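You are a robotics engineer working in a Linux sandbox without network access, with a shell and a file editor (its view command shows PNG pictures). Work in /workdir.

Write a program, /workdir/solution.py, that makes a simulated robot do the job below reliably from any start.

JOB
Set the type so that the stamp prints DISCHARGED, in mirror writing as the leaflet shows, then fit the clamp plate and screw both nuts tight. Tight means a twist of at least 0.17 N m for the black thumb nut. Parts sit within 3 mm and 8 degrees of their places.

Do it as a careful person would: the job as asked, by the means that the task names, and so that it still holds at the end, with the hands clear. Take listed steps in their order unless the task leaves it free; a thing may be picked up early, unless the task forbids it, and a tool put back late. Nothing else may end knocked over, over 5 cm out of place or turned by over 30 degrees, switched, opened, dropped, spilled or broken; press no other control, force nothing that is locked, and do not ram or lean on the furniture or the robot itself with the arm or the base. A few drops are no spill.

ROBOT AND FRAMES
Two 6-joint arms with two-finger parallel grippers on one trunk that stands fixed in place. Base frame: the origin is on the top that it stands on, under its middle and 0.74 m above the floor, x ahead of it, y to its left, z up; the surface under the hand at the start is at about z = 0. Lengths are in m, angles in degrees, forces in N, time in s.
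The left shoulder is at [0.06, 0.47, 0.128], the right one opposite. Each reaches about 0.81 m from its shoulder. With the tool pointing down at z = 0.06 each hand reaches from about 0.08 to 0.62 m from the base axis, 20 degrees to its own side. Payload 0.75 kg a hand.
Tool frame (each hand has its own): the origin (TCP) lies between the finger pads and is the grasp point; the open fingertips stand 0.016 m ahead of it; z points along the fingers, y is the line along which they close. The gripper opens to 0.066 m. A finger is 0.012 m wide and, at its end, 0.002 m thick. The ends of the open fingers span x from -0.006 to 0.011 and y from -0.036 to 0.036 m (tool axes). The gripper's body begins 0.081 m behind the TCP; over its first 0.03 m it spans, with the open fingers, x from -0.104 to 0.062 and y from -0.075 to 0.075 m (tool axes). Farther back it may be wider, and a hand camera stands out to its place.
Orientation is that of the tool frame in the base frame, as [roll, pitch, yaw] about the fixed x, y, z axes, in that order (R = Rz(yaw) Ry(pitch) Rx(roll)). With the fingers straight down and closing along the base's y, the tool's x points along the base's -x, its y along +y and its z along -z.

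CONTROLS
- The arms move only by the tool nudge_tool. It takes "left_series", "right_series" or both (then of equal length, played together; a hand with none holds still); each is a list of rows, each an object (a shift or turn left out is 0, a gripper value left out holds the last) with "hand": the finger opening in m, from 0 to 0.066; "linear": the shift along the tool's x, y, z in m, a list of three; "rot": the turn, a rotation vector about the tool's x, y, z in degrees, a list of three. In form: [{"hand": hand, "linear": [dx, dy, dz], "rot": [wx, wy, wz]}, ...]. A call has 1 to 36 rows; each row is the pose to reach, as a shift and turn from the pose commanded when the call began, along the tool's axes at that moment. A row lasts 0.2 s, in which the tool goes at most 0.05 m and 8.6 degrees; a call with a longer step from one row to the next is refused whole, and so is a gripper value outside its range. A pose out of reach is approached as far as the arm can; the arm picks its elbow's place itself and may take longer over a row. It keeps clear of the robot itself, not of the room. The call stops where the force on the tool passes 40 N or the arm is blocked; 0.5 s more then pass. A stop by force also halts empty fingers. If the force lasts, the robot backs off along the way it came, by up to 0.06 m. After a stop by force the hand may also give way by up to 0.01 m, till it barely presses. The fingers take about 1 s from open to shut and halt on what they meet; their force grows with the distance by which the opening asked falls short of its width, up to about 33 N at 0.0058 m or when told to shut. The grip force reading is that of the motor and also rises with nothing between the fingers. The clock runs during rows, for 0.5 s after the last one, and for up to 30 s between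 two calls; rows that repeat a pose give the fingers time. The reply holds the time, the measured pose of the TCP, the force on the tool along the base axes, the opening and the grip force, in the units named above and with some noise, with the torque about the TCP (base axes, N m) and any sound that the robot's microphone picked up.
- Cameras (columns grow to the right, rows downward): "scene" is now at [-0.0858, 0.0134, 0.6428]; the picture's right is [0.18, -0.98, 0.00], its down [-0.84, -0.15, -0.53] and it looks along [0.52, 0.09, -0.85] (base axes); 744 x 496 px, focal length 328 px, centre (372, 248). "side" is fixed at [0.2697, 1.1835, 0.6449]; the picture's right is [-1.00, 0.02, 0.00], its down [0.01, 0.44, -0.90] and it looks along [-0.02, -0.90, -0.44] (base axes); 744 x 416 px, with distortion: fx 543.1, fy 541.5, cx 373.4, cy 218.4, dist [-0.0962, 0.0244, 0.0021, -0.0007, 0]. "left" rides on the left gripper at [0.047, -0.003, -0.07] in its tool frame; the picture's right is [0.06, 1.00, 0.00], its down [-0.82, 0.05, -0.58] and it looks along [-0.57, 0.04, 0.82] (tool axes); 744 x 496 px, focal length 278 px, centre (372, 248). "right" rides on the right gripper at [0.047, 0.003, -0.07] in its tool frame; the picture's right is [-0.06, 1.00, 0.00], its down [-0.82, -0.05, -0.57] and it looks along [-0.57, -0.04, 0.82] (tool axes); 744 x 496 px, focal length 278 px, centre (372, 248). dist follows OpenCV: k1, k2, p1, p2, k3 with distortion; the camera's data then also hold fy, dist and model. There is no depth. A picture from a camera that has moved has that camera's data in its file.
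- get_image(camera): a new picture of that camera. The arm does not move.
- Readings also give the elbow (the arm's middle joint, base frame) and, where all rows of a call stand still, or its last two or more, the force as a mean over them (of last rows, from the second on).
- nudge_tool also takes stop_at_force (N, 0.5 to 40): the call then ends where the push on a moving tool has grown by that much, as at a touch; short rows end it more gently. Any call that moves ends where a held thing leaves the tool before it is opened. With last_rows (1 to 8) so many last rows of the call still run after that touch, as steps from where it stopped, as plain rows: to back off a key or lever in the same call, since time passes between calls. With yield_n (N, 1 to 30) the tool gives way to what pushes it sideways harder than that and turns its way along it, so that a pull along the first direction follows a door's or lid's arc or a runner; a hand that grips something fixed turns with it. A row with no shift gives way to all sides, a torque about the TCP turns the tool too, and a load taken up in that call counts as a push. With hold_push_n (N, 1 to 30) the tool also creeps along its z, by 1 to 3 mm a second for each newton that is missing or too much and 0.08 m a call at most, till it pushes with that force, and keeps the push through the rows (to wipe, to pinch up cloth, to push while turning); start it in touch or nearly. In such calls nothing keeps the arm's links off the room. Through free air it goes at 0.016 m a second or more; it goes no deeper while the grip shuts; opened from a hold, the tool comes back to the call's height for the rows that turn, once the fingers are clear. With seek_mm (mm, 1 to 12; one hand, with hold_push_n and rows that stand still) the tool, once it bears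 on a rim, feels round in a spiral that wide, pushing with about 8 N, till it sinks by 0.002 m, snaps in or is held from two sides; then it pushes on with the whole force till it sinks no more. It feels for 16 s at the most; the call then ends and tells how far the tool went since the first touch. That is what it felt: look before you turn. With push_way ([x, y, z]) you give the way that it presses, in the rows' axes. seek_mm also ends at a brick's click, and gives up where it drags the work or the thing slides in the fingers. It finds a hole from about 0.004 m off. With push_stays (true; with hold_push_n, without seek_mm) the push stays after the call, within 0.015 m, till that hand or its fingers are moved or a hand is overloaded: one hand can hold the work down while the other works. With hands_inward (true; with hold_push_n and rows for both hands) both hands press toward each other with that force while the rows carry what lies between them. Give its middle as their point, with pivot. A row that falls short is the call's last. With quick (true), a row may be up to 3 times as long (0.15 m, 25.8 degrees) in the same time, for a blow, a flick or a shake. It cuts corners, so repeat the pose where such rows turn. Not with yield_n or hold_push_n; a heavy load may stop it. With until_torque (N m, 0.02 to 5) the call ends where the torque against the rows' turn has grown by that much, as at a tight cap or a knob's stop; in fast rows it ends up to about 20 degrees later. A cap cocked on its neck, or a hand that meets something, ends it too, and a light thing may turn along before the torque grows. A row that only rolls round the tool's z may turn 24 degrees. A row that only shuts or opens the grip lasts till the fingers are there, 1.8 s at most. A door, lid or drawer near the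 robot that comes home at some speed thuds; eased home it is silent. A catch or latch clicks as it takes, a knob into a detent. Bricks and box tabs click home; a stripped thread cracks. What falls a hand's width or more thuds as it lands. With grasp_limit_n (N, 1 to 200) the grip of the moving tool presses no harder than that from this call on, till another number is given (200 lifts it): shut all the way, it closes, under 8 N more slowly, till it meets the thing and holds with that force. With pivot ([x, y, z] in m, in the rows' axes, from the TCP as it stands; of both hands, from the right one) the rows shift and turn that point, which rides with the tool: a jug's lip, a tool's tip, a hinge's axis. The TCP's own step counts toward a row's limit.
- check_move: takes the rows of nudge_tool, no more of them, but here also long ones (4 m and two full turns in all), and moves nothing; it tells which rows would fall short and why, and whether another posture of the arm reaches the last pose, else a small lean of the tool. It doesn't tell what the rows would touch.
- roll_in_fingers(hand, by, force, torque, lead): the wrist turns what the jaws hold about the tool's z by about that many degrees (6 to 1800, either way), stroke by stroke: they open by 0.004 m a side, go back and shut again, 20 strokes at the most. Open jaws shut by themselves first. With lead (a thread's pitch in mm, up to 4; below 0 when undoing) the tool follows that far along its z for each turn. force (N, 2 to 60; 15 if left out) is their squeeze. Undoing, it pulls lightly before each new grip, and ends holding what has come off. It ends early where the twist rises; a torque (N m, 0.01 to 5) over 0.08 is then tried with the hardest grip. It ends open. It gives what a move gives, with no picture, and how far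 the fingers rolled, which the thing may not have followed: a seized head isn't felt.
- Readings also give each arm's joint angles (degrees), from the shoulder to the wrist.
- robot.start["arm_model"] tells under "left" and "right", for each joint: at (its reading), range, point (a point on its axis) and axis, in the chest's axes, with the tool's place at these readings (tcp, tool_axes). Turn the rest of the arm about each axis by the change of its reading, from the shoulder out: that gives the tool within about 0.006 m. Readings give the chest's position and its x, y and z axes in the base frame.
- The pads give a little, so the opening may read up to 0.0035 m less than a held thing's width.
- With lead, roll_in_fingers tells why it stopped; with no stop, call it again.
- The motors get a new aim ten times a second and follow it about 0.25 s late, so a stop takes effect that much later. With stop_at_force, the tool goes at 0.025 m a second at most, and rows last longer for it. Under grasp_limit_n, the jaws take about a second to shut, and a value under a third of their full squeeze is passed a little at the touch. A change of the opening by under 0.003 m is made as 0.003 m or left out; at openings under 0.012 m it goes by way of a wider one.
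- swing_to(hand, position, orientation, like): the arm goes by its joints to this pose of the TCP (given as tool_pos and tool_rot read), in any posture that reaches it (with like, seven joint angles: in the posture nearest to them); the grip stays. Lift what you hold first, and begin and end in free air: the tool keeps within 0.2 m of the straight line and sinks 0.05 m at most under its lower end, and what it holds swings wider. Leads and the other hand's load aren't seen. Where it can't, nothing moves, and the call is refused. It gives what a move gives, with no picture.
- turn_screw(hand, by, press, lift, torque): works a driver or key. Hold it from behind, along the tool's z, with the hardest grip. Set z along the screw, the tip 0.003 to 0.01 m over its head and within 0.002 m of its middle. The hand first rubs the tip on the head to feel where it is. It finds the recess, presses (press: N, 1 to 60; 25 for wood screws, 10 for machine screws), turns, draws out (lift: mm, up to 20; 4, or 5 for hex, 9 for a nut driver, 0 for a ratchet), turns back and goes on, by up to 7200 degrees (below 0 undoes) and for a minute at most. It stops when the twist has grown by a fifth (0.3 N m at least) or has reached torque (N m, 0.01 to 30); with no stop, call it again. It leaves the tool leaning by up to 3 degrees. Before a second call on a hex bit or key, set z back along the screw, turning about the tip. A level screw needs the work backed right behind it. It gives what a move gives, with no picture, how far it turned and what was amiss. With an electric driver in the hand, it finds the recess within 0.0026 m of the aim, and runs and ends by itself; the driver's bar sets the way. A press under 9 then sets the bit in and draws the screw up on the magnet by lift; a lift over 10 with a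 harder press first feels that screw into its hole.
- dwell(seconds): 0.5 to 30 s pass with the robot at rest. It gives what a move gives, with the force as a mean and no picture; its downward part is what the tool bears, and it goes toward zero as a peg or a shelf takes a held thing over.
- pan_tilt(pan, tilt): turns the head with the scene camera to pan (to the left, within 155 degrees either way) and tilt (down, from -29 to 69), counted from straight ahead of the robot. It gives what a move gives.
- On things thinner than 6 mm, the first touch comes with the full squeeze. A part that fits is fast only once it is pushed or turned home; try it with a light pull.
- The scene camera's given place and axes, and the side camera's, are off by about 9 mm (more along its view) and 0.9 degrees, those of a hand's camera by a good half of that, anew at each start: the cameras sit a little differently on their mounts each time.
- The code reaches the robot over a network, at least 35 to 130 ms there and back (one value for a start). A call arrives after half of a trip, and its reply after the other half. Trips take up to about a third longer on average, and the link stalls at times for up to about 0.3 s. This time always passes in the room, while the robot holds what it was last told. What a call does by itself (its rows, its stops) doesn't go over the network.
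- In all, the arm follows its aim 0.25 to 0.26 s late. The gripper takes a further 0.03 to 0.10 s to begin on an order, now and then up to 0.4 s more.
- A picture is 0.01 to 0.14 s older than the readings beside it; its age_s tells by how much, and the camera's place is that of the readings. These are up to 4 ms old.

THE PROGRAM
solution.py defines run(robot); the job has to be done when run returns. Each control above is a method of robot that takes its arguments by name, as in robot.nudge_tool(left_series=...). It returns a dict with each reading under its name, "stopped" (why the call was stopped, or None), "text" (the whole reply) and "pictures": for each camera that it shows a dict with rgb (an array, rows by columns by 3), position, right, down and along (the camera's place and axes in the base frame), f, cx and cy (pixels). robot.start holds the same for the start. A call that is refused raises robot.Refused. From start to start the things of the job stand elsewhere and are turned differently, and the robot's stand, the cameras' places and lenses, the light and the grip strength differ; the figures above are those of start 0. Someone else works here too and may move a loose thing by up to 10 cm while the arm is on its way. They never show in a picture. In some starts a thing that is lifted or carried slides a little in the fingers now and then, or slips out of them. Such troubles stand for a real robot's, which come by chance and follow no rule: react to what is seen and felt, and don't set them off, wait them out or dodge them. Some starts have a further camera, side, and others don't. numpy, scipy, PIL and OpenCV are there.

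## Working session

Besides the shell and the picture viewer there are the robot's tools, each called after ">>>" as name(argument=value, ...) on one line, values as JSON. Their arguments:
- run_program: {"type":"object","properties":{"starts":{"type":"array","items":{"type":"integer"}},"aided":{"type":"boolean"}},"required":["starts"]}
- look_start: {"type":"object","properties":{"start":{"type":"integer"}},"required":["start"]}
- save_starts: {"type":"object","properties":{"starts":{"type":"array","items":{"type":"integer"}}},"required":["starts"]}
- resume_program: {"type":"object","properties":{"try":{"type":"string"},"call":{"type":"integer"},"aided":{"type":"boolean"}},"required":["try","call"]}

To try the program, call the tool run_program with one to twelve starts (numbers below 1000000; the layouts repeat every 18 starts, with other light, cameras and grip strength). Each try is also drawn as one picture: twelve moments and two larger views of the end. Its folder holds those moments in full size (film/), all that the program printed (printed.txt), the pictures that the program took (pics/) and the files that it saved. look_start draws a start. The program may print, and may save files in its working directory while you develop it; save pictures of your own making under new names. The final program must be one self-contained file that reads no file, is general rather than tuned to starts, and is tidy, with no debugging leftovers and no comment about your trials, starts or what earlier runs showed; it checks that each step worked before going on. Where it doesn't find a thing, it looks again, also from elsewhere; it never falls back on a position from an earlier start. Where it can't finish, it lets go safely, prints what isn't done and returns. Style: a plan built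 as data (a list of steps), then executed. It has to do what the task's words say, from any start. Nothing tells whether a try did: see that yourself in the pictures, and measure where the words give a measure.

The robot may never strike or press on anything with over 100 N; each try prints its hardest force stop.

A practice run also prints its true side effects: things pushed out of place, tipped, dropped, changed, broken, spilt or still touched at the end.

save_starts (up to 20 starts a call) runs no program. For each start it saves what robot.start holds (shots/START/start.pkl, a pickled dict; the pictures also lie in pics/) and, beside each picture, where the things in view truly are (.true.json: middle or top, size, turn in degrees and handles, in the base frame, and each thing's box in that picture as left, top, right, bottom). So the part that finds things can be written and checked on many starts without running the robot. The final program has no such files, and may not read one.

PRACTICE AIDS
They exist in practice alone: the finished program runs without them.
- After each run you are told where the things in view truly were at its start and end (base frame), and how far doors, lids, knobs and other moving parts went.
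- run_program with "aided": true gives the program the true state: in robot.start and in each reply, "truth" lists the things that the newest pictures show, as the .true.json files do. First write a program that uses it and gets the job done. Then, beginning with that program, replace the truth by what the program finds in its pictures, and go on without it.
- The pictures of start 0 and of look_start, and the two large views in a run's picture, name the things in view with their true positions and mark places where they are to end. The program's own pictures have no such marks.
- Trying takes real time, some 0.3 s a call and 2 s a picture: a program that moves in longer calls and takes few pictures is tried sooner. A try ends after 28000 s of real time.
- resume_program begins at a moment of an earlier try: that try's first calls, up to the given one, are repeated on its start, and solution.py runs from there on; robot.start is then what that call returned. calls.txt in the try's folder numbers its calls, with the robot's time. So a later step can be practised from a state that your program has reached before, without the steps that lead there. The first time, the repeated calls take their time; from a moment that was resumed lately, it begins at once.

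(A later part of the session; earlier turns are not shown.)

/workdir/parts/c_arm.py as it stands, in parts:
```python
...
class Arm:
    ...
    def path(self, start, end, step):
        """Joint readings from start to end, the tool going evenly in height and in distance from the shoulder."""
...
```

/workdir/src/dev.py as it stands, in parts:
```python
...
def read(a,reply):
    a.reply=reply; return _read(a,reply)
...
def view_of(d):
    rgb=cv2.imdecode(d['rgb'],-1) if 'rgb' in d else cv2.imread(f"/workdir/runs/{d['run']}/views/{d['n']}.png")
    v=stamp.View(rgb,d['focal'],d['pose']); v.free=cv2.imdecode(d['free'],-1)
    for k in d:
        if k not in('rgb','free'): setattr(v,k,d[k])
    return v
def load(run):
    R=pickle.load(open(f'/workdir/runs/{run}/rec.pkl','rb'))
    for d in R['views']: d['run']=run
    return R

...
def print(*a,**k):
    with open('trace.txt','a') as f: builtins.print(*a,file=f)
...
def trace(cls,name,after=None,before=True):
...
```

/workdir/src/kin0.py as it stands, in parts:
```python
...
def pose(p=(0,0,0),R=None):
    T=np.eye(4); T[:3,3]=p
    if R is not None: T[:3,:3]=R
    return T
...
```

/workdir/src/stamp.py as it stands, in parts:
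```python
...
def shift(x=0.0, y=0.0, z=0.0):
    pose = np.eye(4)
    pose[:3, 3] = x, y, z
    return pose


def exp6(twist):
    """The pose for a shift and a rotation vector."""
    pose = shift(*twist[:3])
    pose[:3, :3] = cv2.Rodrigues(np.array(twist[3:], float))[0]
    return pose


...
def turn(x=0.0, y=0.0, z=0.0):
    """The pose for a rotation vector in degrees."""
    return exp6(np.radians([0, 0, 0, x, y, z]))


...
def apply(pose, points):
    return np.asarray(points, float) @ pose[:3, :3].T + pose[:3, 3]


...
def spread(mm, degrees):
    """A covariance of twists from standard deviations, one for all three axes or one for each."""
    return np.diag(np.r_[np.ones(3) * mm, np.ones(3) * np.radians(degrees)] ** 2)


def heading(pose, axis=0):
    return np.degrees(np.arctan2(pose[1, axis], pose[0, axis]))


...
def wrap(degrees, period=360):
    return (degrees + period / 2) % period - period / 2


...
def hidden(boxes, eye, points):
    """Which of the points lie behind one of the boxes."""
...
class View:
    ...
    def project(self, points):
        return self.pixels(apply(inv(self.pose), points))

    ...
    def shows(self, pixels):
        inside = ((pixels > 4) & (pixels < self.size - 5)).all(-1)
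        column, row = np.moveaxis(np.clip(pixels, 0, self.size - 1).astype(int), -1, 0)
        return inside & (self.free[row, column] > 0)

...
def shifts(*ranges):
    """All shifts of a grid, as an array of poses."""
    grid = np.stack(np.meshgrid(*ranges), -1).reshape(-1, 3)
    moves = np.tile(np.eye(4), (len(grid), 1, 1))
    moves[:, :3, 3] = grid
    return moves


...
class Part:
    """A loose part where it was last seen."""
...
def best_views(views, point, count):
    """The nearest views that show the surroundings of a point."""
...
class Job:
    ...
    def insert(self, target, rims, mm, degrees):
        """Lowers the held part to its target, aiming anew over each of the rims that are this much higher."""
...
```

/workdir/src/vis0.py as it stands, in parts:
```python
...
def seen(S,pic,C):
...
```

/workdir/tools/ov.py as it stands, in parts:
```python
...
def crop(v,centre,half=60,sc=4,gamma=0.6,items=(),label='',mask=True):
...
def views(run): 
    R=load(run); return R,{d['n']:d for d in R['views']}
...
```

```bash
cd /workdir && sed -n '/DROP plate/,$p' runs/031_start126/trace.txt | cut -c1-170 | head -90
```

```text
!! DROP plate None at [ 18.  -2. 143.] w0
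!! fit the clamp plate: the left arm did not get through: dropped on purpose
[421] recover 
 [453] survey -> 
    <slug N [  45.5 -179.8   23.9] hd0 ln0 s0.93>
    <slug T [-54.9 179.9  24. ] hd-0 ln0 s0.87>
    <nut None [ -37.9 -138.8   16.5] hd0 ln0 s0.68>
    <nut None [  7.3 142.   16.5] hd0 ln0 s0.63> cpu118
== [453] fit the clamp plate t=680
[453] fit_plate 
!! fit the clamp plate: the plate is not to be seen
[453] recover 
 [484] survey -> 
    <slug N [  45.5 -180.1   24.1] hd-0 ln1 s0.92>
    <slug T [-55.5 180.1  23.8] hd2 ln0 s0.85>
    <nut None [ -38.2 -139.1   16.1] hd0 ln0 s0.70>
    <nut None [  7.1 142.1  16.4] hd-0 ln0 s0.66>
    <plate None [93.  -1.3 17.8] hd-0 ln2 s0.72> cpu121
== [484] fit the clamp plate t=747
[484] fit_plate 
 [484] fetch <plate None [93.  -1.3 17.8] hd-0 ln2 s0.72> [P[ 0.   0.  81.2]h0l0 P[ 0.   0.  81.2]h180l0]
  [485] allows -> True
  [486] allows -> True
  [486] take <grip left ax0 op48 <plate None [93.  -1.3 17.8] hd-0 ln2 s0.72> held [  3.5  -0.1  15.3 127.3 127.3  -0. ]>
   [489] see_resting -> <plate None [92.8 -2.2 17.7] hd-0 ln2 s0.60><view n489 s0.61>
   [491] see_resting -> <plate None [92.8 -3.1 17.7] hd-0 ln2 s0.57><view n491 s0.62>
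   [493] settle -> True [-0.3  0.3 -0.4  0.5 -0.4  0.1]
   [494] lower -> 1.7  F[ 1.  -1.2  1.1] err[ 0.  -2.1  1.7]
   [495] settle -> True [-0.4 -0.5 -0.7  0.1  0.3 -0. ]
  [498] take -> [  1.1   0.2  15.5 127.5 126.9  -0.4] s0.44
 [498] fetch -> P[ 0.   0.  81.2]h0l0
 [501] still_held -> True [  1.1   0.2  15.3 127.6 126.9  -0.4] s0.51 w37.2 <view n501 s0.63>
 [503] still_held -> True [  1.1   0.2  15.2 127.6 126.8  -0.6] s0.44 w37.2 <view n503 s0.63>
 [503] see_holder -> [ 0.2 -0.1 -0.3  0.  -0.  -0. ] <view n503 s0.63>
 [506] settle -> True [ 0.1 -0.1  0.7 -0.   0.3 -0. ]
 [507] lower -> 4.4  F[ 0.7 -1.6  9.5] err[ 0.3 -0.6  4.4]
 [510] still_held -> False [  1.1   0.2  15.2 127.6 126.8  -0.6] s0.44 w37.1 <view n510 s0.63>
 [516] study_held -> [  3.9   0.8  18.6 124.6 125.3   2.7] s0.53 w37.1 
 [519] still_held -> True [  3.9   0.9  18.2 124.6 125.4   2.2] s0.61 w37.1 <view n519 s0.65>
 [521] still_held -> True [  3.9   1.   18.1 124.6 125.4   2. ] s0.59 w37.1 <view n521 s0.62>
 [521] see_holder -> [ 0.2 -0.2 -0.1 -0.  -0.  -0. ] <view n521 s0.62>
 [527] settle -> True [-0.2  0.2 -0.4 -0.1  0.3  0. ]
 [528] lower -> -0.3  F[ 0.4 -2.2 -1.7] err[ 0.4 -1.  -0.3]
 [531] settle -> True [ 0.3  0.  -0.6 -0.2  0.2  0. ]
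 [532] lower -> 0.8  F[-0.2 -1.8 -0. ] err[ 0.4 -0.8  0.8]
 [533] lower -> 13.8 STOP F[ 0.1  1.4 -4. ] err[ 0.7  0.2 13.8]
!! fit the clamp plate: a plate has slipped out of the fingers
[536] recover 
 [567] survey -> 
    <slug T [-55.5 180.   23.6] hd-0 ln0 s0.89>
    <slug N [  45.  -180.2   23.9] hd-1 ln0 s0.87>
    <nut None [ -38.3 -139.    16.5] hd0 ln0 s0.69>
    <nut None [  6.9 141.5  16.1] hd0 ln0 s0.62> cpu115
== [567] fit the clamp plate t=884
[567] fit_plate 
!! fit the clamp plate: the plate is not to be seen
[567] recover 
 [598] survey -> 
    <slug T [-54.9 179.9  24. ] hd0 ln0 s0.91>
    <slug N [  45.5 -179.7   23.9] hd1 ln1 s0.90>
    <nut None [ -37.9 -138.9   16.5] hd0 ln0 s0.67>
    <nut None [  7.3 141.9  16.4] hd0 ln0 s0.63>
    <plate None [-2.4  2.  99. ] hd0 ln6 s0.41> cpu116
== [598] fit the clamp plate t=953
[598] fit_plate 
 [598] fetch <plate None [-2.4  2.  99. ] hd0 ln6 s0.41> [P[ 0.   0.  81.2]h0l0 P[ 0.   0.  81.2]h180l0]
  [599] allows -> True
  [600] allows -> True
  [600] take <grip left ax0 op48 <plate None [-2.4  2.  99. ] hd0 ln6 s0.41> held [   3.5    0.1   10.3 -127.3 -127.3   -0. ]>
   [603] see_resting -> <plate None [-3.6  2.1 98.9] hd0 ln5 s0.38><view n603 s0.67>
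   [605] see_resting -> <plate None [-3.5  2.4 99.4] hd0 ln5 s0.33><view n605 s0.66>
   [606] settle -> True [ 0.1 -0.3 -1.9  0.1 -0.  -0.1]
   [607] lower -> 2.9  F[ 1.2 -0.9  1.6] err[-0.2  0.7  2.9]
   [609] settle -> False [ 0.1 -1.   1.5  0.  -0.7 -0.1]
!! fit the clamp plate: the jaws did not close on a plate
[610] recover 
 [641] survey -> 
    <slug N [  45.4 -180.2   24. ] hd0 ln0 s0.93>
    <slug T [-55.4 180.6  23.9] hd-1 ln0 s0.77>
    <nut None [ -38.2 -139.    16.1] hd0 ln0 s0.69>
    <nut None [  7.2 142.   16.4] hd-0 ln0 s0.65> cpu151
== [641] fit the clamp plate t=1042
[641] fit_plate 
!! fit the clamp plate: the plate is not to be seen
[641] recover 
 [672] survey -> 
    <slug N [  45.1 -180.2   23.9] hd-1 ln0 s0.90>
    <slug T [-55.4 180.1  23.7] hd-1 ln0 s0.85>
    <nut None [ -38.3 -138.9   16.5] hd0 ln0 s0.68>
    <nut None [  6.9 141.7  16.3] hd0 ln0 s0.64> cpu160
```

```bash
cd /workdir && cat tools/ov.py | head -50; for s in 135 139 137; do echo "### $s"; sed -n '/DROP nut/,$p' runs/031_start$s/trace.txt | grep -A6 "survey ->\|DROP" | grep "DROP\|survey\|<nut\|<slug\|!!" | grep -v "fetch\|take\|see_resting" | cut -c1-140 | head -40; done
```

```text
import sys; sys.path[:0]=['/workdir/tools','/workdir/src']
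from dev import *; from stamp import *; from plot import grid
from builtins import print
def T6(t): return exp6(np.r_[t[:3],np.radians(t[3:])])
def crop(v,centre,half=60,sc=4,gamma=0.6,items=(),label='',mask=True):
    c=np.round(centre).astype(int); x0,y0=c-half
    im=cv2.copyMakeBorder(v.rgb,400,400,400,400,0)[y0+400:y0+400+2*half,x0+400:x0+400+2*half]
    im=((im/255.)**gamma*255).astype(np.uint8)[...,::-1]
    im=np.ascontiguousarray(cv2.resize(im,None,fx=sc,fy=sc,interpolation=cv2.INTER_CUBIC))
    if mask:
        f=cv2.copyMakeBorder(v.free,400,400,400,400,0)[y0+400:y0+400+2*half,x0+400:x0+400+2*half]
        f=cv2.resize(f,None,fx=sc,fy=sc,interpolation=cv2.INTER_NEAREST); im[cv2.morphologyEx(f,cv2.MORPH_GRADIENT,np.ones((2,2)))>0]=(255,0,255)
    for solid,pose,col in items:
        for p in v.edges(solid,pose)[1]: cv2.circle(im,tuple(np.round((p-(x0,y0)+.5)*sc-.5).astype(int)),1,col,-1)
    cv2.putText(im,label,(3,14),0,.5,(0,255,255),1)
    return im
def views(run): 
    R=load(run); return R,{d['n']:d for d in R['views']}
G,Rd,B=(0,255,0),(0,0,255),(255,128,0)
### 135
!! DROP nut None at [  85. -124.  140.] w0
!! start the right nut: the right arm did not get through: dropped on purpose
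 [767] survey -> 
    <slug N [  45.3 -180.    24. ] hd0 ln0 s0.93>
    <slug T [-55.7 179.9  23.9] hd0 ln0 s0.80>
    <nut None [ 47.2 217.   16.2] hd-0 ln0 s0.70>
    <nut None [  84.5 -123.1   16.5] hd0 ln0 s0.69> cpu13
!! DROP nut None at [ 50. 215. 121.] w0
!! start the left nut: the left arm did not get through: dropped on purpose
 [915] survey -> 
    <slug N [  45.1 -180.2   24.1] hd-1 ln0 s0.96>
    <slug T [-55.4 180.1  23.9] hd-1 ln0 s0.94>
    <nut None [ 50.6 217.3  16.3] hd-0 ln0 s0.65> cpu17
!! DROP nut None at [ 44. 192. 136.] w0
!! start the left nut: the left arm did not get through: dropped on purpose
 [966] survey -> 
    <slug N [  45.2 -180.    24.2] hd1 ln1 s0.97>
    <slug T [-55.  180.1  24. ] hd0 ln0 s0.88> cpu17
!! start the left nut: no nut is to be seen
 [997] survey -> 
    <slug N [  45.2 -180.    24. ] hd-0 ln0 s0.95>
    <slug T [-55.7 179.9  23.9] hd-0 ln1 s0.83>
    <nut None [ 51.3 222.4  16.2] hd-0 ln0 s0.49> cpu17
### 139
!! DROP nut None at [-42.  43. 140.] w0
!! start the left nut: the left arm did not get through: dropped on purpose
 [940] survey -> 
    <slug N [  45.3 -180.1   24.1] hd-0 ln0 s1.04>
    <slug T [-55.5 180.4  23.9] hd-1 ln1 s0.92> cpu17
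!! start the left nut: no nut is to be seen
 [971] survey -> 
    <slug T [-55.4 180.   24. ] hd-0 ln0 s1.02>
    <slug N [  45.2 -180.    24. ] hd-1 ln0 s1.02>
    <nut None [-49.3  32.8  16.6] hd-0 ln0 s0.78> cpu19
!! DROP nut None at [-59.  34. 135.] w0
!! start the left nut: the left arm did not get through: dropped on purpose
 [1018] survey -> 
    <slug N [  45.3 -179.9   24.1] hd1 ln0 s1.03>
    <slug T [-55.  180.   24.1] hd-0 ln0 s1.01>
    <nut None [-96.7  47.   16.4] hd0 ln0 s0.72> cpu17
!! DROP nut None at [-73.  58. 139.] w0
!! start the left nut: the left arm did not get through: dropped on purpose
 [1066] survey -> 
    <slug N [  45.3 -180.1   24.1] hd0 ln1 s1.03>
    <slug T [-55.5 180.4  23.9] hd-0 ln1 s0.93> cpu16
!! start the left nut: no nut is to be seen
 [1097] survey -> 
    <slug N [  45.1 -180.    24. ] hd-1 ln0 s1.03>
    <slug T [-55.4 180.   23.9] hd-0 ln0 s1.00>
    <nut None [-71.4  57.3  16.4] hd-0 ln0 s0.68> cpu17
### 137
!! DROP nut None at [ -3. -98. 128.] w0
!! start the right nut: the right arm did not get through: dropped on purpose
 [708] survey -> 
    <slug N [  45.3 -180.    24. ] hd-0 ln0 s0.93>
    <slug T [-55.7 179.9  23.7] hd1 ln0 s0.88>
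    <nut None [ 75.1 210.8  16.2] hd0 ln0 s0.65> cpu13
!! DROP nut None at [ 86.  82. 138.] w0
!! start the right nut: the left arm did not get through: dropped on purpose
 [754] survey -> 
    <slug T [-55.4 180.   24. ] hd-0 ln0 s0.99>
    <slug N [  45.2 -180.    24. ] hd-1 ln0 s0.95>
    <nut None [86.8 82.8 16.6] hd0 ln0 s0.68> cpu14
!! DROP nut None at [ 56. -15. 138.] w0
!! start the right nut: the right arm did not get through: dropped on purpose
 [824] survey -> 
    <slug T [-55.  179.8  24. ] hd-0 ln0 s0.98>
    <slug N [  45.4 -179.8   23.9] hd1 ln0 s0.95> cpu14
!! start the right nut: no nut is to be seen
 [855] survey -> 
    <slug N [  45.4 -180.1   24. ] hd0 ln0 s0.95>
    <slug T [-55.6 180.3  23.8] hd-1 ln1 s0.86>
    <nut None [ 57.1 -16.9  16.6] hd0 ln0 s0.70> cpu13
 [980] survey -> 
    <slug T [-55.4 180.   24. ] hd0 ln0 s1.00>
    <slug N [  45.2 -180.1   23.8] hd-1 ln0 s0.94> cpu19
!! start the left nut: no nut is to be seen
 [1011] survey -> 
    <slug N [  45.3 -179.9   24. ] hd0 ln0 s0.97>
    <slug T [-55.1 179.9  24. ] hd-0 ln0 s0.93> cpu17
!! start the left nut: no nut is to be seen
 [1042] survey -> 
    <slug N [  45.2 -180.    24.1] hd0 ln1 s0.97>
    <slug T [-55.8 179.9  23.6] hd2 ln0 s0.88> cpu16
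!! start the left nut: no nut is to be seen
 [1073] survey -> 
    <slug T [-55.4 180.   24. ] hd0 ln0 s0.99>
    <slug N [  45.2 -180.1   23.9] hd-1 ln0 s0.95> cpu17
!! start the left nut: no nut is to be seen
 [1104] survey -> 
    <slug T [-55.1 179.8  24. ] hd-1 ln0 s0.97>
```

```bash
cd /workdir && cat > /tmp/sv.py <<'E'
import sys; sys.path.insert(0,'/workdir/tools')
from ov import *
def near(run,lo,hi,p,k=2,half=150,sc=1.3):
    R,V=views(run)
    vs=[view_of(d) for n,d in V.items() if lo<n<=hi]
    vs=[v for v in vs if v.shows(v.project(np.array([p],float)))[0]]
    vs.sort(key=lambda v:norm(v.pose[:3,3]-p))
    return [crop(v,v.project(np.array(p,float)),half,sc,0.8,label=f'{run} {v.n}',mask=False) for v in vs[:k]]
if __name__=='__main__':
    ims=near('031_start126',421,453,(50,0,50),3)+near('031_start126',536,567,(0,0,95),3)+near('031_start137',980,1073,(52,-86,22),3,60,3.25)
    cv2.imwrite('/workdir/v/drop.png',np.vstack([np.hstack(ims[i:i+3]) for i in (0,3,6)]))
E
OMP_NUM_THREADS=1 python /tmp/sv.py
```

```text
(no output)
```

View /workdir/v/drop.png

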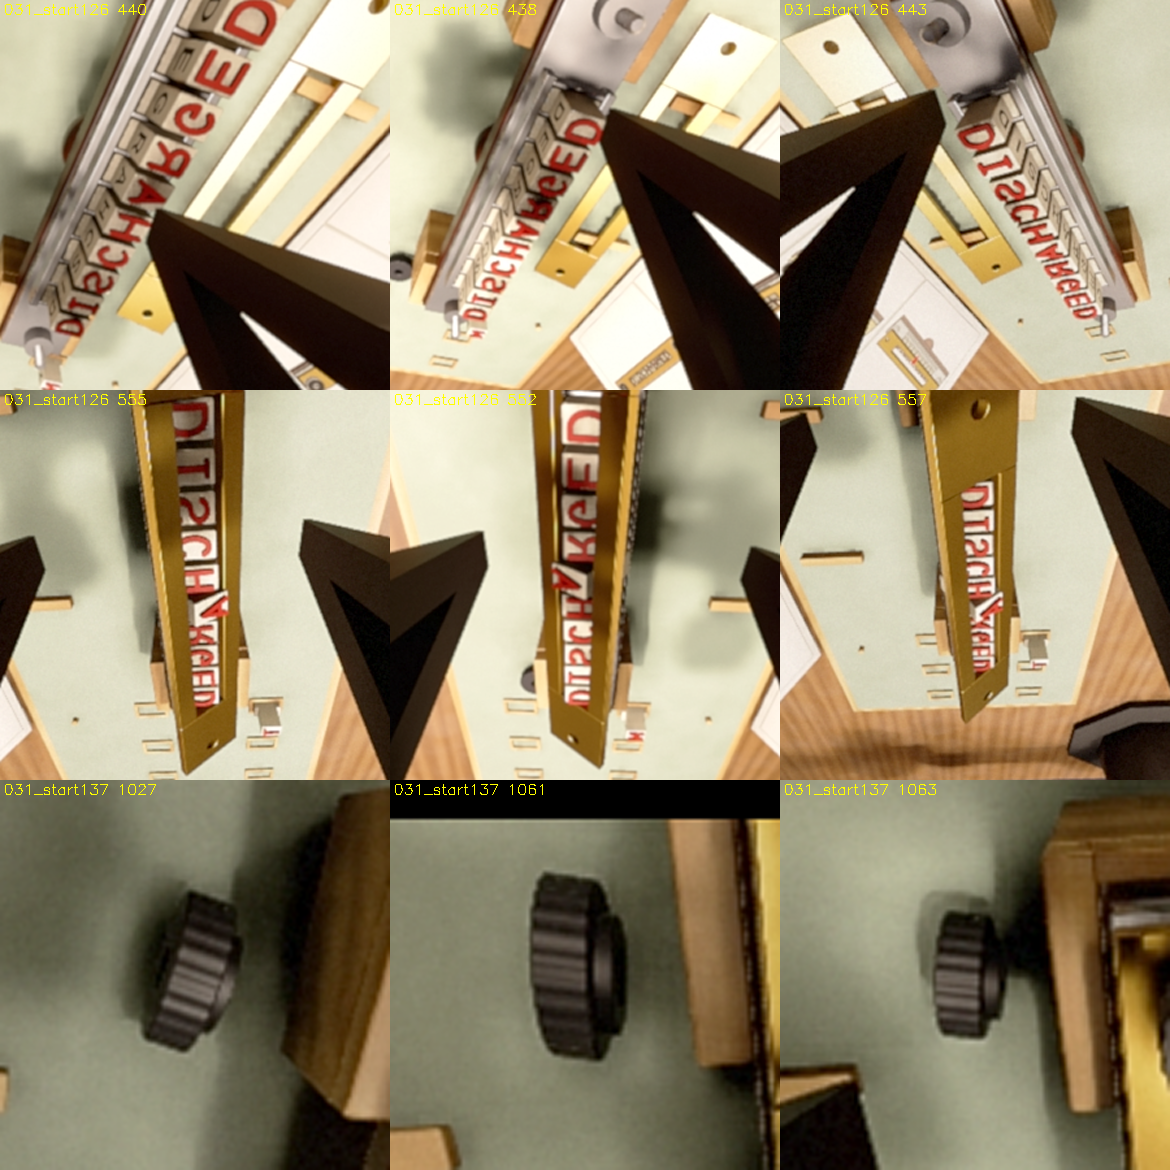

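```bash
cd /workdir && cat > /tmp/br.py <<'E'
import sys; sys.path.insert(0,'/workdir/tools')
from ov import *
import glob
def hs(v):
    r,g,b=np.moveaxis(cv2.GaussianBlur(v.rgb.astype(np.float32),(0,0),0.8),2,0); return r,g,b
face=apply(PLATE_HOME,list(itertools.product((-14,14),range(-100,101,10),(5,))))
mat=np.array([(x,y,10) for x in (-95,-80) for y in range(-300,301,30)])
tab=np.array([(x,y,0) for x in (-160,-135) for y in range(-300,301,30)])
crad=np.array([(s*26,t*y,63.7) for s in (1,-1) for t in (1,-1) for y in (80,90,100,110)])
for run in sorted(glob.glob('/workdir/runs/03[01]_*')+glob.glob('/workdir/runs/029_*')):
    run=run.split('/')[-1]; R,V=views(run)
    vs=[view_of(d) for n,d in V.items() if d['tag']=='survey' and n<56]
    out=run
    for side in SIDES:
        out+=' |'
        for name,P in (('pl',face),('mat',mat),('tab',tab),('cr',crad)):
            c=[]
            for v in vs:
                if v.side!=side: continue
                px=v.project(P); ok=v.shows(px)&(apply(inv(v.pose),P)[:,2]>20)&~hidden(BOARD.boxes,v.pose[:3,3],P+(0,0,.3))
                px=np.round(px[ok]).astype(int); c+=list(v.rgb[px[:,1],px[:,0]])
            c=np.array(c,float)
            if not len(c): continue
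            h=np.degrees(np.arctan2(np.sqrt(3)*(c[:,1]-c[:,2]),2*c[:,0]-c[:,1]-c[:,2])); s=(c.max(1)-c.min(1))/(c.max(1)+1)
            out+=f" {name} h{np.percentile(h,15):.0f}-{np.percentile(h,85):.0f} s{np.percentile(s,15)*100:.0f}-{np.percentile(s,85)*100:.0f}"
    print(out[4:])
E
OMP_NUM_THREADS=1 python /tmp/br.py
```

```text
start20 | pl h39-40 s78-86 mat h46-62 s11-14 tab h27-32 s43-59 cr h40-42 s31-41 | pl h38-39 s76-83 mat h47-55 s12-16 tab h26-31 s48-58 cr h37-40 s28-42
start28 | pl h41-43 s77-87 mat h87-91 s11-13 tab h29-32 s40-57 cr h36-43 s40-47 | pl h43-45 s74-85 mat h107-114 s9-11 tab h29-32 s41-52 cr h38-45 s33-46
start30 | pl h39-42 s78-88 mat h71-78 s11-13 tab h28-30 s40-55 cr h37-42 s40-48 | pl h42-43 s76-83 mat h80-84 s12-13 tab h30-32 s38-54 cr h40-44 s37-48
start32 | pl h38-41 s77-86 mat h64-68 s12-13 tab h27-29 s42-56 cr h37-42 s39-48 | pl h39-40 s77-86 mat h58-62 s12-14 tab h26-29 s43-57 cr h36-41 s39-50
start33 | pl h39-41 s76-86 mat h67-74 s9-10 tab h28-32 s40-55 cr h40-44 s30-41 | pl h37-39 s78-85 mat h49-55 s15-17 tab h28-31 s43-58 cr h38-40 s34-46
start34 | pl h40-42 s78-85 mat h78-85 s11-13 tab h30-34 s38-59 cr h44-48 s30-41 | pl h38-39 s78-85 mat h49-54 s13-15 tab h26-29 s48-58 cr h37-39 s32-45
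start107 | pl h37-41 s78-87 mat h71-74 s13-14 tab h26-29 s42-56 cr h32-39 s44-50 | pl h40-42 s79-89 mat h83-90 s11-13 tab h26-30 s40-55 cr h33-40 s40-50
start109 | pl h40-42 s76-86 mat h64-69 s11-13 tab h29-34 s40-56 cr h40-46 s33-45 | pl h42-43 s75-82 mat h83-87 s10-11 tab h31-35 s36-52 cr h44-47 s27-41
start111 | pl h38-40 s83-92 mat h56-60 s20-22 tab h29-30 s51-63 cr h36-42 s47-56 | pl h39-41 s82-89 mat h59-61 s17-19 tab h28-30 s47-61 cr h37-42 s42-54
start112 | pl h38-41 s80-92 mat h59-61 s17-19 tab h28-30 s47-60 cr h35-41 s45-54 | pl h39-41 s80-86 mat h62-65 s14-15 tab h27-29 s44-58 cr h37-42 s41-51
start114 | pl h37-39 s84-93 mat h51-53 s21-22 tab h27-28 s50-64 cr h34-39 s47-56 | pl h36-37 s83-89 mat h45-47 s24-25 tab h25-27 s50-64 cr h34-37 s46-57
start116 | pl h38-39 s82-90 mat h52-55 s17-19 tab h27-29 s49-61 cr h37-40 s43-52 | pl h39-41 s78-87 mat h61-64 s15-17 tab h29-31 s45-58 cr h38-43 s37-50
start126 | pl h37-39 s78-87 mat h53-58 s12-15 tab h27-30 s43-58 cr h39-51 s31-45 | pl h38-39 s77-84 mat h52-58 s12-14 tab h27-30 s41-57 cr h38-41 s34-46
start131 | pl h40-42 s70-78 mat h68-77 s6-8 tab h27-32 s34-51 cr h38-41 s27-38 | pl h42-43 s69-76 mat h86-93 s6-7 tab h28-32 s37-48 cr h40-43 s22-37
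start133 | pl h37-39 s76-87 mat h45-62 s12-27 tab h25-27 s45-59 cr h33-40 s41-49 | pl h40-41 s76-86 mat h67-76 s11-14 tab h26-29 s45-57 cr h35-42 s38-49
start135 | pl h39-42 s82-91 mat h64-67 s20-21 tab h30-31 s49-64 cr h35-41 s47-54 | pl h38-41 s83-92 mat h62-65 s19-20 tab h29-31 s53-64 cr h34-41 s46-57
start137 | pl h38-41 s81-90 mat h64-67 s17-19 tab h28-31 s49-63 cr h35-42 s44-52 | pl h38-40 s84-92 mat h58-62 s18-20 tab h28-30 s54-63 cr h35-40 s45-56
start139 | pl h38-40 s80-88 mat h58-62 s13-16 tab h26-28 s45-61 cr h34-42 s41-50 | pl h39-41 s80-89 mat h60-63 s15-17 tab h27-29 s50-59 cr h35-41 s41-53
```

```bash
cd /workdir && cat > /tmp/br2.py <<'E'
import sys; sys.path.insert(0,'/workdir/tools')
from ov import *
def brassness(view):
    red, green, blue = np.moveaxis(cv2.GaussianBlur(view.rgb.astype(np.float32), (0, 0), 0.7), 2, 0)
    return np.clip(((green - blue) / (red + 12) - 0.33) / 0.12, 0, 1)
ims=[]
for run,ns in (('031_start126',(438,440,552,555)),('030_start114',(38,40,42,44)),('031_start131',(38,40,42,44))):
    R,V=views(run)
    for n in ns:
        n=min(V,key=lambda m:abs(m-n)); v=view_of(V[n]); b=brassness(v)
        im=(v.rgb[...,::-1]*0.6).astype(np.uint8); im[...,0]=np.maximum(im[...,0],(b*255).astype(np.uint8)); im[v.free==0]//=3
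        ims.append(cv2.resize(im,None,fx=.45,fy=.45,interpolation=cv2.INTER_AREA))
cv2.imwrite('/workdir/v/br.png',np.vstack([np.hstack(ims[i:i+4]) for i in (0,4,8)]))
E
OMP_NUM_THREADS=1 python /tmp/br2.py
```

```text
(no output)
```

View /workdir/v/br.png

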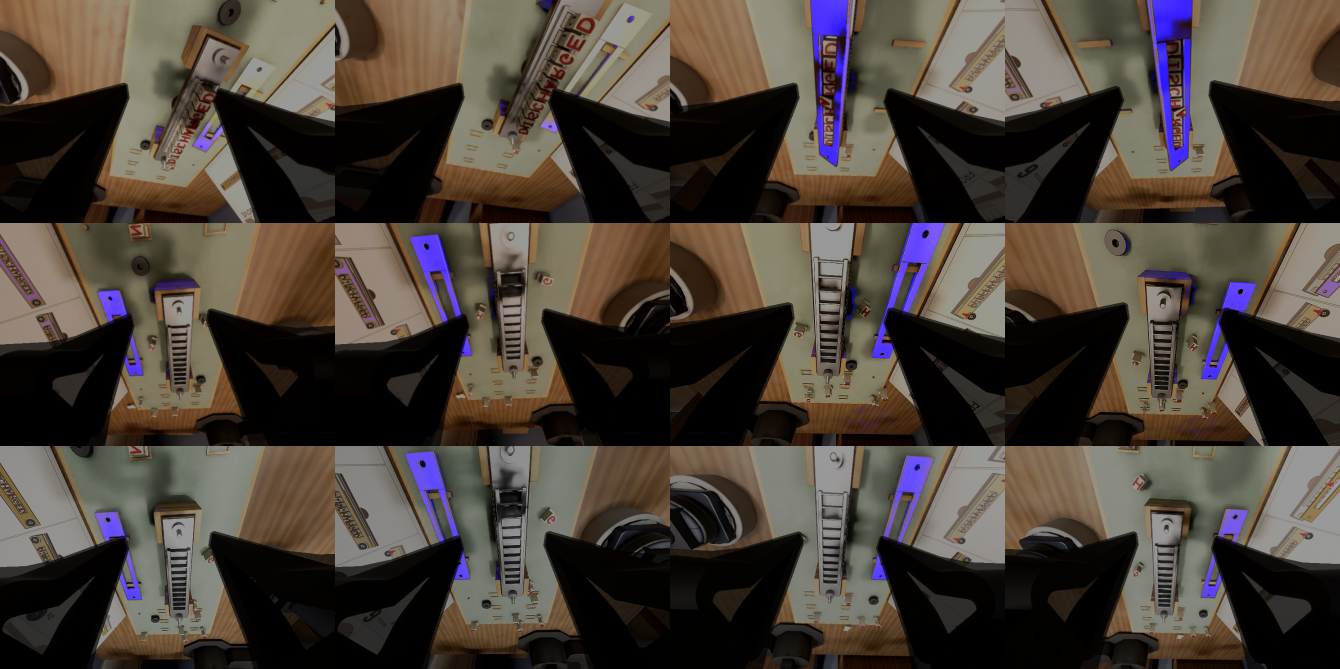

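```bash
cd /workdir && cat > /tmp/fp.py <<'E'
import sys; sys.path.insert(0,'/workdir/tools')
from ov import *
import glob,time
def brass(view):
    """For each pixel: above 0 for the plate's colour, below for another, 0 in glare and where nothing is seen."""
    red, green, blue = np.moveaxis(cv2.GaussianBlur(view.rgb.astype(np.float32), (0, 0), 0.7), 2, 0)
    yellow = np.clip(((green - blue) / (red + 12) - 0.33) / 0.12, 0, 1)
    return np.pad((np.where(green > 245, yellow, 1.3 * yellow - 0.3) * view.free)[1:-1, 1:-1], 1)
# Points on the plate (weight above 0) and round it (below 0).
PROBES = np.array([(x, y, 2.5, 1) for x in (-15, 15) for y in range(-105, 106, 21)] + [(0, s * y, 2.5, 1) for s in (1, -1) for y in (74, 86, 107)]
                  + [(x, y, 2.5, -0.6) for x in (-24, 24) for y in range(-100, 101, 25)]
                  + [(x, y, 2.5, -0.6) for x in (-12, 0, 12) for y in (-115, 115)] + [(0, y, 2.5, -0.6) for y in range(-60, 61, 24)], np.float32)
def find_plate2(views):
    maps, chance = [brass(view) for view in views], np.random.default_rng(0)
    def best(poses, count):
        merit = 0
        for view, colour in zip(views, maps):
            to_camera = (inv(view.pose) @ poses).astype(np.float32)
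            local = PROBES[:, :3] @ to_camera[:, :3, :3].transpose(0, 2, 1) + to_camera[:, None, :3, 3]
            pixels = np.clip(view.pixels(local) + 0.5, 0, view.size - 1).astype(int)
            merit = merit + colour[pixels[..., 1], pixels[..., 0]] @ PROBES[:, 3]
        best.m=merit.max()/PROBES[:,3].clip(0).sum()
        return poses[np.argsort(-merit)[:count]]
    moves = shifts(np.arange(-200, 241, 10), np.arange(-400, 401, 20), (12, 35, 60, 80, 100))
    poses = np.vstack([best(moves @ turn(z=yaw), 20) for yaw in range(0, 180, 10)])
    for scale in np.geomspace(1, 0.08, 14):
        jolts = chance.normal(size=(100, 6)) * scale * (5, 8, 8, 0.06, 0.5, 0.05) * (chance.random((100, 6)) < 0.6)
        poses = best(poses, 40)
        poses = np.vstack([poses, (poses[:, None] @ [exp6(jolt) for jolt in jolts]).reshape(-1, 4, 4)])
    pose = best(poses, 1)[0]
    pose = pose if pose[2, 2] > 0 else pose @ shift(z=5) @ turn(y=180)
    plate = Part("plate", pose); plate.coarse=pose; plate.m=best.m
    plate.pose, plate.score, _ = fit([(PLATE, view) for view in best_views(views, plate.middle, 5)], pose, spread(3, (1.5, 8, 1.5)))
    return plate
def surveys(run):
    R,V=views(run); out=[];last=-99
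    for n,d in V.items():
        if d['tag']=='survey':
            if n-last>7: out.append([])
            out[-1].append(d); last=n
    return out
def desc(p): return f"{apply(p,(0,0,2.5)).round(1)} yaw{wrap(heading(p,1)-90,180):.1f} roll{np.degrees(np.arcsin(p[2,0])):.1f} pitch{np.degrees(np.arcsin(p[2,1])):.1f}"
if __name__=='__main__':
  for run in sys.argv[1:]:
    for S in surveys(run):
        vs=[view_of(d) for d in S]; t=time.time(); p=find_plate2(vs)
        print(run,S[0]['n'],len(S),desc(p.coarse),f'm{p.m:.1f} ->',desc(p.pose),f's{p.score:.2f} {time.time()-t:.0f}s')
E
OMP_NUM_THREADS=1 python /tmp/fp.py 031_start126 029_start34 030_start114 030_start112 031_start131
```

```text
031_start126 29 12 [110.9   0.3  19.1] yaw0.1 roll0.0 pitch0.1 m12.8 -> [110.1   0.1  19.9] yaw-0.0 roll0.8 pitch0.1 s0.59 9s
031_start126 426 28 [93.1 -4.9 18.3] yaw0.4 roll14.7 pitch1.3 m21.6 -> [93.1 -1.2 17.2] yaw-0.3 roll14.0 pitch0.1 s0.74 22s
031_start126 540 28 [-2.4  4.2 99.2] yaw0.2 roll38.3 pitch0.0 m20.4 -> [-2.4  2.  98.7] yaw0.3 roll38.6 pitch0.0 s0.58 22s
031_start126 614 28 [-14.8   5.  104.1] yaw-0.2 roll24.1 pitch0.2 m7.4 -> [-12.3   7.  105.6] yaw0.0 roll34.4 pitch0.2 s0.32 21s
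029_start34 29 12 [110.1  -0.   20.1] yaw0.3 roll0.0 pitch0.6 m12.2 -> [110.4  -0.1  19.9] yaw0.2 roll0.7 pitch0.3 s0.63 8s
029_start34 449 14 [ 23.3 187.5  14.9] yaw63.7 roll4.3 pitch0.2 m7.2 -> [ 22.2 187.2  15.1] yaw63.9 roll-0.3 pitch-0.0 s0.64 9s
029_start34 498 14 [103.   31.2  19.3] yaw-23.8 roll2.4 pitch-3.3 m14.4 -> [102.2  28.3  18.5] yaw-23.9 roll1.1 pitch-3.2 s0.70 9s
030_start114 29 12 [109.5   0.9  21. ] yaw-0.4 roll-3.0 pitch-1.1 m11.9 -> [110.3  -0.2  20.2] yaw-0.1 roll0.5 pitch-0.1 s0.65 8s
030_start112 29 12 [109.9  -1.6  21.1] yaw-0.3 roll2.4 pitch0.2 m11.6 -> [110.7   0.2  19.6] yaw-0.3 roll1.4 pitch-0.4 s0.69 10s
031_start131 29 12 [110.3   0.7  19.3] yaw0.5 roll-4.8 pitch0.3 m11.8 -> [110.3   0.   20.1] yaw-0.0 roll1.0 pitch-0.1 s0.69 9s
031_start131 73 14 [111.3  -0.4  19.4] yaw-0.1 roll-2.2 pitch0.1 m12.5 -> [110.3  -0.   20.2] yaw0.0 roll-0.2 pitch0.0 s0.68 9s
031_start131 121 14 [110.3   0.6  18.9] yaw0.3 roll1.9 pitch-0.1 m14.4 -> [110.4   0.   19.9] yaw0.0 roll3.6 pitch0.2 s0.77 10s
031_start131 425 14 [110.8   1.1  18.4] yaw0.0 roll-1.0 pitch-0.2 m13.7 -> [110.4  -0.2  20.1] yaw-0.0 roll1.1 pitch-0.0 s0.68 9s
031_start131 592 14 [111.2   1.4  18.9] yaw0.2 roll-2.7 pitch-0.1 m12.5 -> [110.4  -0.3  20.1] yaw0.2 roll-0.2 pitch0.1 s0.67 11s
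031_start131 843 14 [-0.7 -5.  85. ] yaw-1.0 roll-0.3 pitch1.3 m5.7 -> [-0.2 -1.1 84.2] yaw-0.1 roll0.7 pitch-0.1 s0.58 10s
031_start131 890 14 [-1.1 -5.2 85.2] yaw0.2 roll0.7 pitch1.0 m9.2 -> [-0.6 -2.8 83.7] yaw-0.2 roll0.1 pitch0.7 s0.66 10s
031_start131 938 14 [-1.1  2.6 84.8] yaw0.3 roll1.2 pitch-0.6 m7.6 -> [-0.5 -1.1 83.9] yaw-0.0 roll0.3 pitch-0.0 s0.55 10s
```

```bash
cd /workdir && cat > /tmp/fp2.py <<'E'
import sys; sys.path.insert(0,'/tmp')
from fp import *
def best(maps, poses, count):
    merit = 0
    for view, colour in maps:
        to_camera = (inv(view.pose) @ poses).astype(np.float32)
        local = PROBES[:, :3] @ to_camera[:, :3, :3].transpose(0, 2, 1) + to_camera[:, None, :3, 3]
        pixels = np.clip(view.pixels(local) + 0.5, 0, view.size - 1).astype(int)
        merit = merit + colour[pixels[..., 1], pixels[..., 0]] @ PROBES[:, 3]
    best.m=merit.max()/PROBES[:,3].clip(0).sum()/len(maps)
    return poses[np.argsort(-merit)[:count]]
def find3(views):
    maps, chance = [(view,brass(view)) for view in views], np.random.default_rng(0)
    moves = shifts(np.arange(-200, 241, 10), np.arange(-400, 401, 20), (12, 35, 60, 80, 100))
    rough = best(maps,np.vstack([best(maps,moves @ turn(z=yaw), 20) for yaw in range(0, 180, 10)]),20)
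    out=[]
    for roll in (0,-35,35,-70,70):
        poses=rough@turn(y=roll)
        for scale in np.geomspace(1, 0.1, 14):
            jolts = chance.normal(size=(60, 6)) * scale * (8, 8, 8, 0.05, 0.2, 0.05) * (chance.random((60, 6)) < 0.6)
            poses = best(maps,np.vstack([poses, (poses[:, None] @ [exp6(jolt) for jolt in jolts]).reshape(-1, 4, 4)]),20)
        pose = poses[0]
        pose = pose if pose[2, 2] > 0 else pose @ shift(z=5) @ turn(y=180)
        plate = Part("plate", pose); plate.coarse=pose; plate.m=best.m
        plate.pose, plate.score, _ = fit([(PLATE, view) for view in best_views(views, plate.middle, 6)], pose, spread(3, (1.5, 8, 1.5)))
        best(maps,plate.pose[None],1); plate.m2=best.m
        out.append(plate)
    return out
if __name__=='__main__':
  ims=[]
  for run,k in (('031_start126',2),('031_start126',3)):
    S=surveys(run)[k]
    for part in (S[:14],S[14:]):
        vs=[view_of(d) for d in part]; t=time.time(); ps=find3(vs)
        print(run,part[0]['n'],f'{time.time()-t:.0f}s')
        for p in ps: print('  ',desc(p.coarse),f'm{p.m:.2f} ->',desc(p.pose),f's{p.score:.2f} m{p.m2:.2f}')
        p=max(ps,key=lambda p:p.score+p.m2)
        for v in best_views(vs,p.middle,3)[::2]: ims.append(crop(v,v.project(p.middle),130,1.25,0.8,[(PLATE,p.pose,G)],str(v.n),False))
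  cv2.imwrite('/workdir/v/fp.png',np.vstack([np.hstack(ims[:4]),np.hstack(ims[4:8])]))
E
OMP_NUM_THREADS=1 python /tmp/fp2.py
```

```text
031_start126 540 13s
   [-3.4  4.4 96.6] yaw0.1 roll34.7 pitch1.1 m0.68 -> [-2.6  1.9 98.8] yaw0.3 roll39.4 pitch-0.0 s0.54 m0.64
   [-3.6  4.9 96.4] yaw-0.0 roll34.7 pitch1.1 m0.68 -> [-2.6  1.9 98.8] yaw0.3 roll39.4 pitch-0.0 s0.54 m0.64
   [-1.   3.4 99. ] yaw0.5 roll-37.3 pitch0.7 m0.56 -> [-2.1  2.9 93. ] yaw-0.0 roll-33.8 pitch1.2 s0.31 m0.51
   [-3.7  5.2 96.2] yaw0.1 roll35.1 pitch1.1 m0.68 -> [-2.6  1.9 98.8] yaw0.3 roll39.4 pitch-0.0 s0.55 m0.64
   [-1.2  3.3 98.8] yaw0.5 roll-36.2 pitch0.3 m0.56 -> [-2.1  2.6 93. ] yaw-0.0 roll-33.8 pitch1.3 s0.31 m0.51
031_start126 571 12s
   [-1.8 -1.  97.8] yaw0.5 roll41.4 pitch-0.8 m0.82 -> [-2.1  1.6 98. ] yaw0.3 roll34.0 pitch-0.0 s0.62 m0.80
   [-2.2  3.5 99.7] yaw0.6 roll39.8 pitch-0.1 m0.82 -> [-2.1  1.7 98.1] yaw0.3 roll34.6 pitch-0.0 s0.62 m0.80
   [-1.7 -1.3 98. ] yaw0.5 roll39.0 pitch-0.8 m0.82 -> [-2.1  1.7 98. ] yaw0.3 roll34.2 pitch-0.0 s0.62 m0.80
   [-1.6 -0.8 97.8] yaw0.6 roll39.7 pitch-0.7 m0.82 -> [-2.   1.6 97.9] yaw0.3 roll33.7 pitch-0.0 s0.62 m0.79
   [ 12.1   0.6 100.7] yaw-1.6 roll-69.2 pitch-2.7 m0.45 -> [14.   1.1 96.3] yaw-0.8 roll-67.3 pitch-1.5 s0.29 m0.30
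031_start126 614 14s
   [-23.6   1.9 102.1] yaw0.2 roll-14.2 pitch-0.4 m0.27 -> [-23.8   2.5  98. ] yaw-0.3 roll-2.9 pitch0.7 s0.32 m0.24
   [-27.7  -3.3  86.8] yaw-0.1 roll19.0 pitch0.5 m0.27 -> [-28.   -3.5  85.3] yaw-0.1 roll9.7 pitch0.2 s0.35 m0.11
   [-21.2   2.8 106. ] yaw-1.1 roll-51.0 pitch1.5 m0.28 -> [-18.1   4.3 105.8] yaw-0.1 roll-34.4 pitch0.1 s0.33 m-0.06
   [-10.8   2.7 111.9] yaw-1.3 roll-86.4 pitch2.1 m0.28 -> [-12.1   2.4 109.8] yaw-1.5 roll-85.8 pitch2.8 s0.32 m0.11
   [-25.8  -3.3  99.6] yaw1.2 roll-42.7 pitch-1.4 m0.27 -> [-26.7  -3.7  93.5] yaw0.6 roll-36.3 pitch-0.9 s0.36 m0.04
031_start126 645 13s
   [-15.2   4.9  31.7] yaw-0.7 roll42.6 pitch3.1 m0.42 -> [-15.2   4.9  31.7] yaw-0.7 roll42.6 pitch3.1 s0.00 m0.42
   [-9.4  2.  90.5] yaw-0.0 roll56.7 pitch0.6 m0.65 -> [-9.2  1.1 96.1] yaw0.1 roll59.5 pitch0.0 s0.60 m0.59
   [-12.8   9.8  17.7] yaw0.2 roll-43.0 pitch6.2 m0.40 -> [-12.8   9.8  17.7] yaw0.2 roll-43.0 pitch6.2 s0.00 m0.40
   [-14.8  -6.4  27.7] yaw-0.7 roll38.7 pitch2.5 m0.42 -> [-14.8  -6.4  27.7] yaw-0.7 roll38.7 pitch2.5 s0.00 m0.42
   [-8.3  4.4 84.4] yaw-0.1 roll-65.6 pitch-2.8 m0.44 -> [-9.1  3.7 76.2] yaw0.5 roll-64.8 pitch-2.9 s0.38 m0.35
```

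View /workdir/v/fp.png

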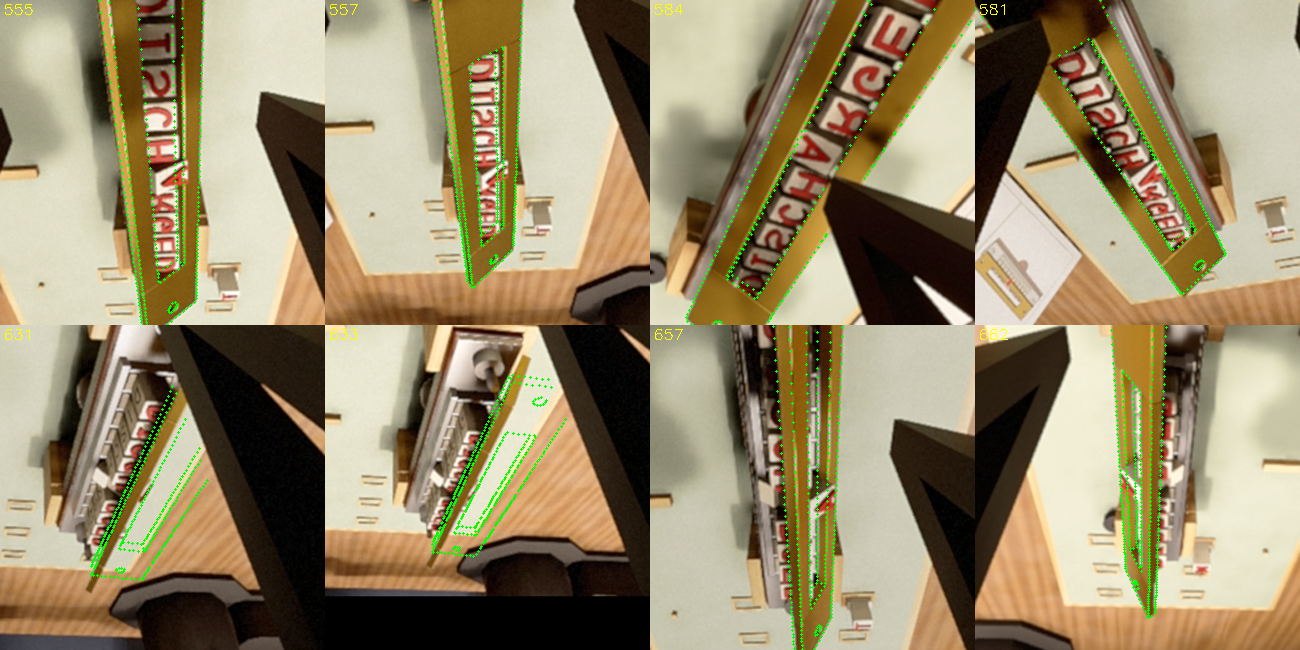

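```bash
cd /workdir && cat > /tmp/nn.py <<'E'
import sys; sys.path.insert(0,'/tmp')
from fp import *
import re
ims=[]
for run in ('031_start131','031_start133','031_start135','031_start137','031_start139'):
    R,V=views(run); T=open(f'/workdir/runs/{run}/trace.txt').read()
    T=T[T.index('DROP nut'):]
    for m in re.finditer(r'\[(\d+)\] see_resting -> <nut None \[([^\]]*)\].*\n.*\[(\d+)\] see_resting -> <nut',T):
        p=np.array(m[2].split(),float); v=view_of(V[min(V,key=lambda n:abs(n-int(m[3])))])
        ims.append(crop(v,v.project(p),45,2.2,0.5,label=f'{run[4:]} {v.n}',mask=False))
print(len(ims))
while len(ims)%6: ims.append(0*ims[0])
cv2.imwrite('/workdir/v/nn.png',np.vstack([np.hstack(ims[i:i+6]) for i in range(0,len(ims),6)]))
E
OMP_NUM_THREADS=1 python /tmp/nn.py
```

```text
16
```

View /workdir/v/nn.png

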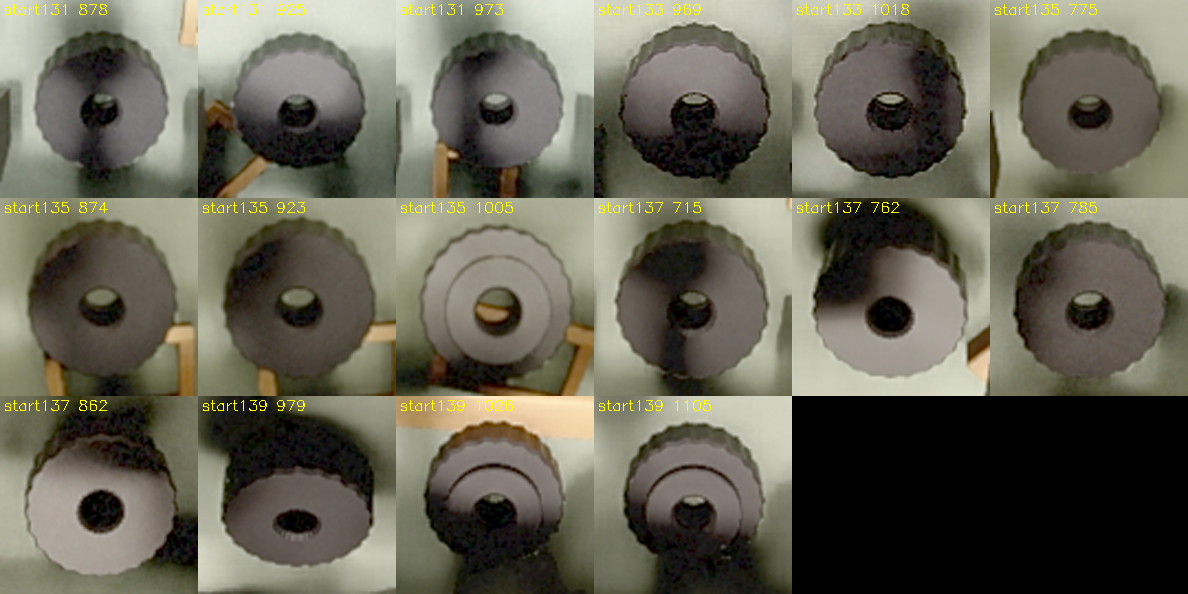

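```bash
cd /workdir && python - <<'E'
import glob,json,collections
c=collections.Counter()
for f in glob.glob('shots/*/**/*.true.json',recursive=True)+glob.glob('start0/pics/*.true.json'):
    d=json.load(open(f)); L=d if isinstance(d,list) else d.get('things',d)
    for t in L:
        if 'nut' in t['name']: c[round(t.get('tilt',-1))]+=1; ex=t
print(c,ex)
E
ls shots | tr '\n' ' '
cat > /tmp/lf.py <<'E'
import sys; sys.path.insert(0,'/tmp')
from fp import *
R,V=views('031_start126'); 
# leaflet rectified from the views that face it best
best=None
P0=np.array([163+0.68*130,0,130.])
ims=[]
for run in ('031_start126','031_start137','031_start139'):
    R,V=views(run); vs=[view_of(d) for d in V.values() if d['tag']=='survey'][12:54]
    up=np.array([0.68,0,1]);up/=norm(up)
    u,w=np.meshgrid(np.arange(215,-215,-1/3),np.arange(150,0,-1/3))
    P=np.array([170,0,0.])+u[...,None]*np.array([0,1,0])+w[...,None]*up
    v=max(vs,key=lambda v:(v.shows(v.project(P[::20,::20]))).mean()/norm(v.pose[:3,3]-P0))
    ims.append(cv2.remap(v.rgb,v.project(P).astype(np.float32),None,cv2.INTER_CUBIC)[...,::-1])
cv2.imwrite('/workdir/v/lf.png',np.vstack(ims[:2]))
E
OMP_NUM_THREADS=1 python /tmp/lf.py; ls v | head -80 | tr '\n' ' '
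```

```text
Counter({0: 144}) {'name': 'black thumb nut', 'centre': [0.287, -0.12, 0.016], 'size': [0.024, 0.024, 0.012], 'yaw': 48.0, 'tilt': 0, 'foot_top_z': [0.01, 0.023], 'box': [91, 20, 131, 57]}
0 1 10 11 12 13 14 15 16 17 2 3 4 5 6 7 8 9 a.png b.png br.png c.png drop.png fp.png lf.png nn.png sym.png 
```

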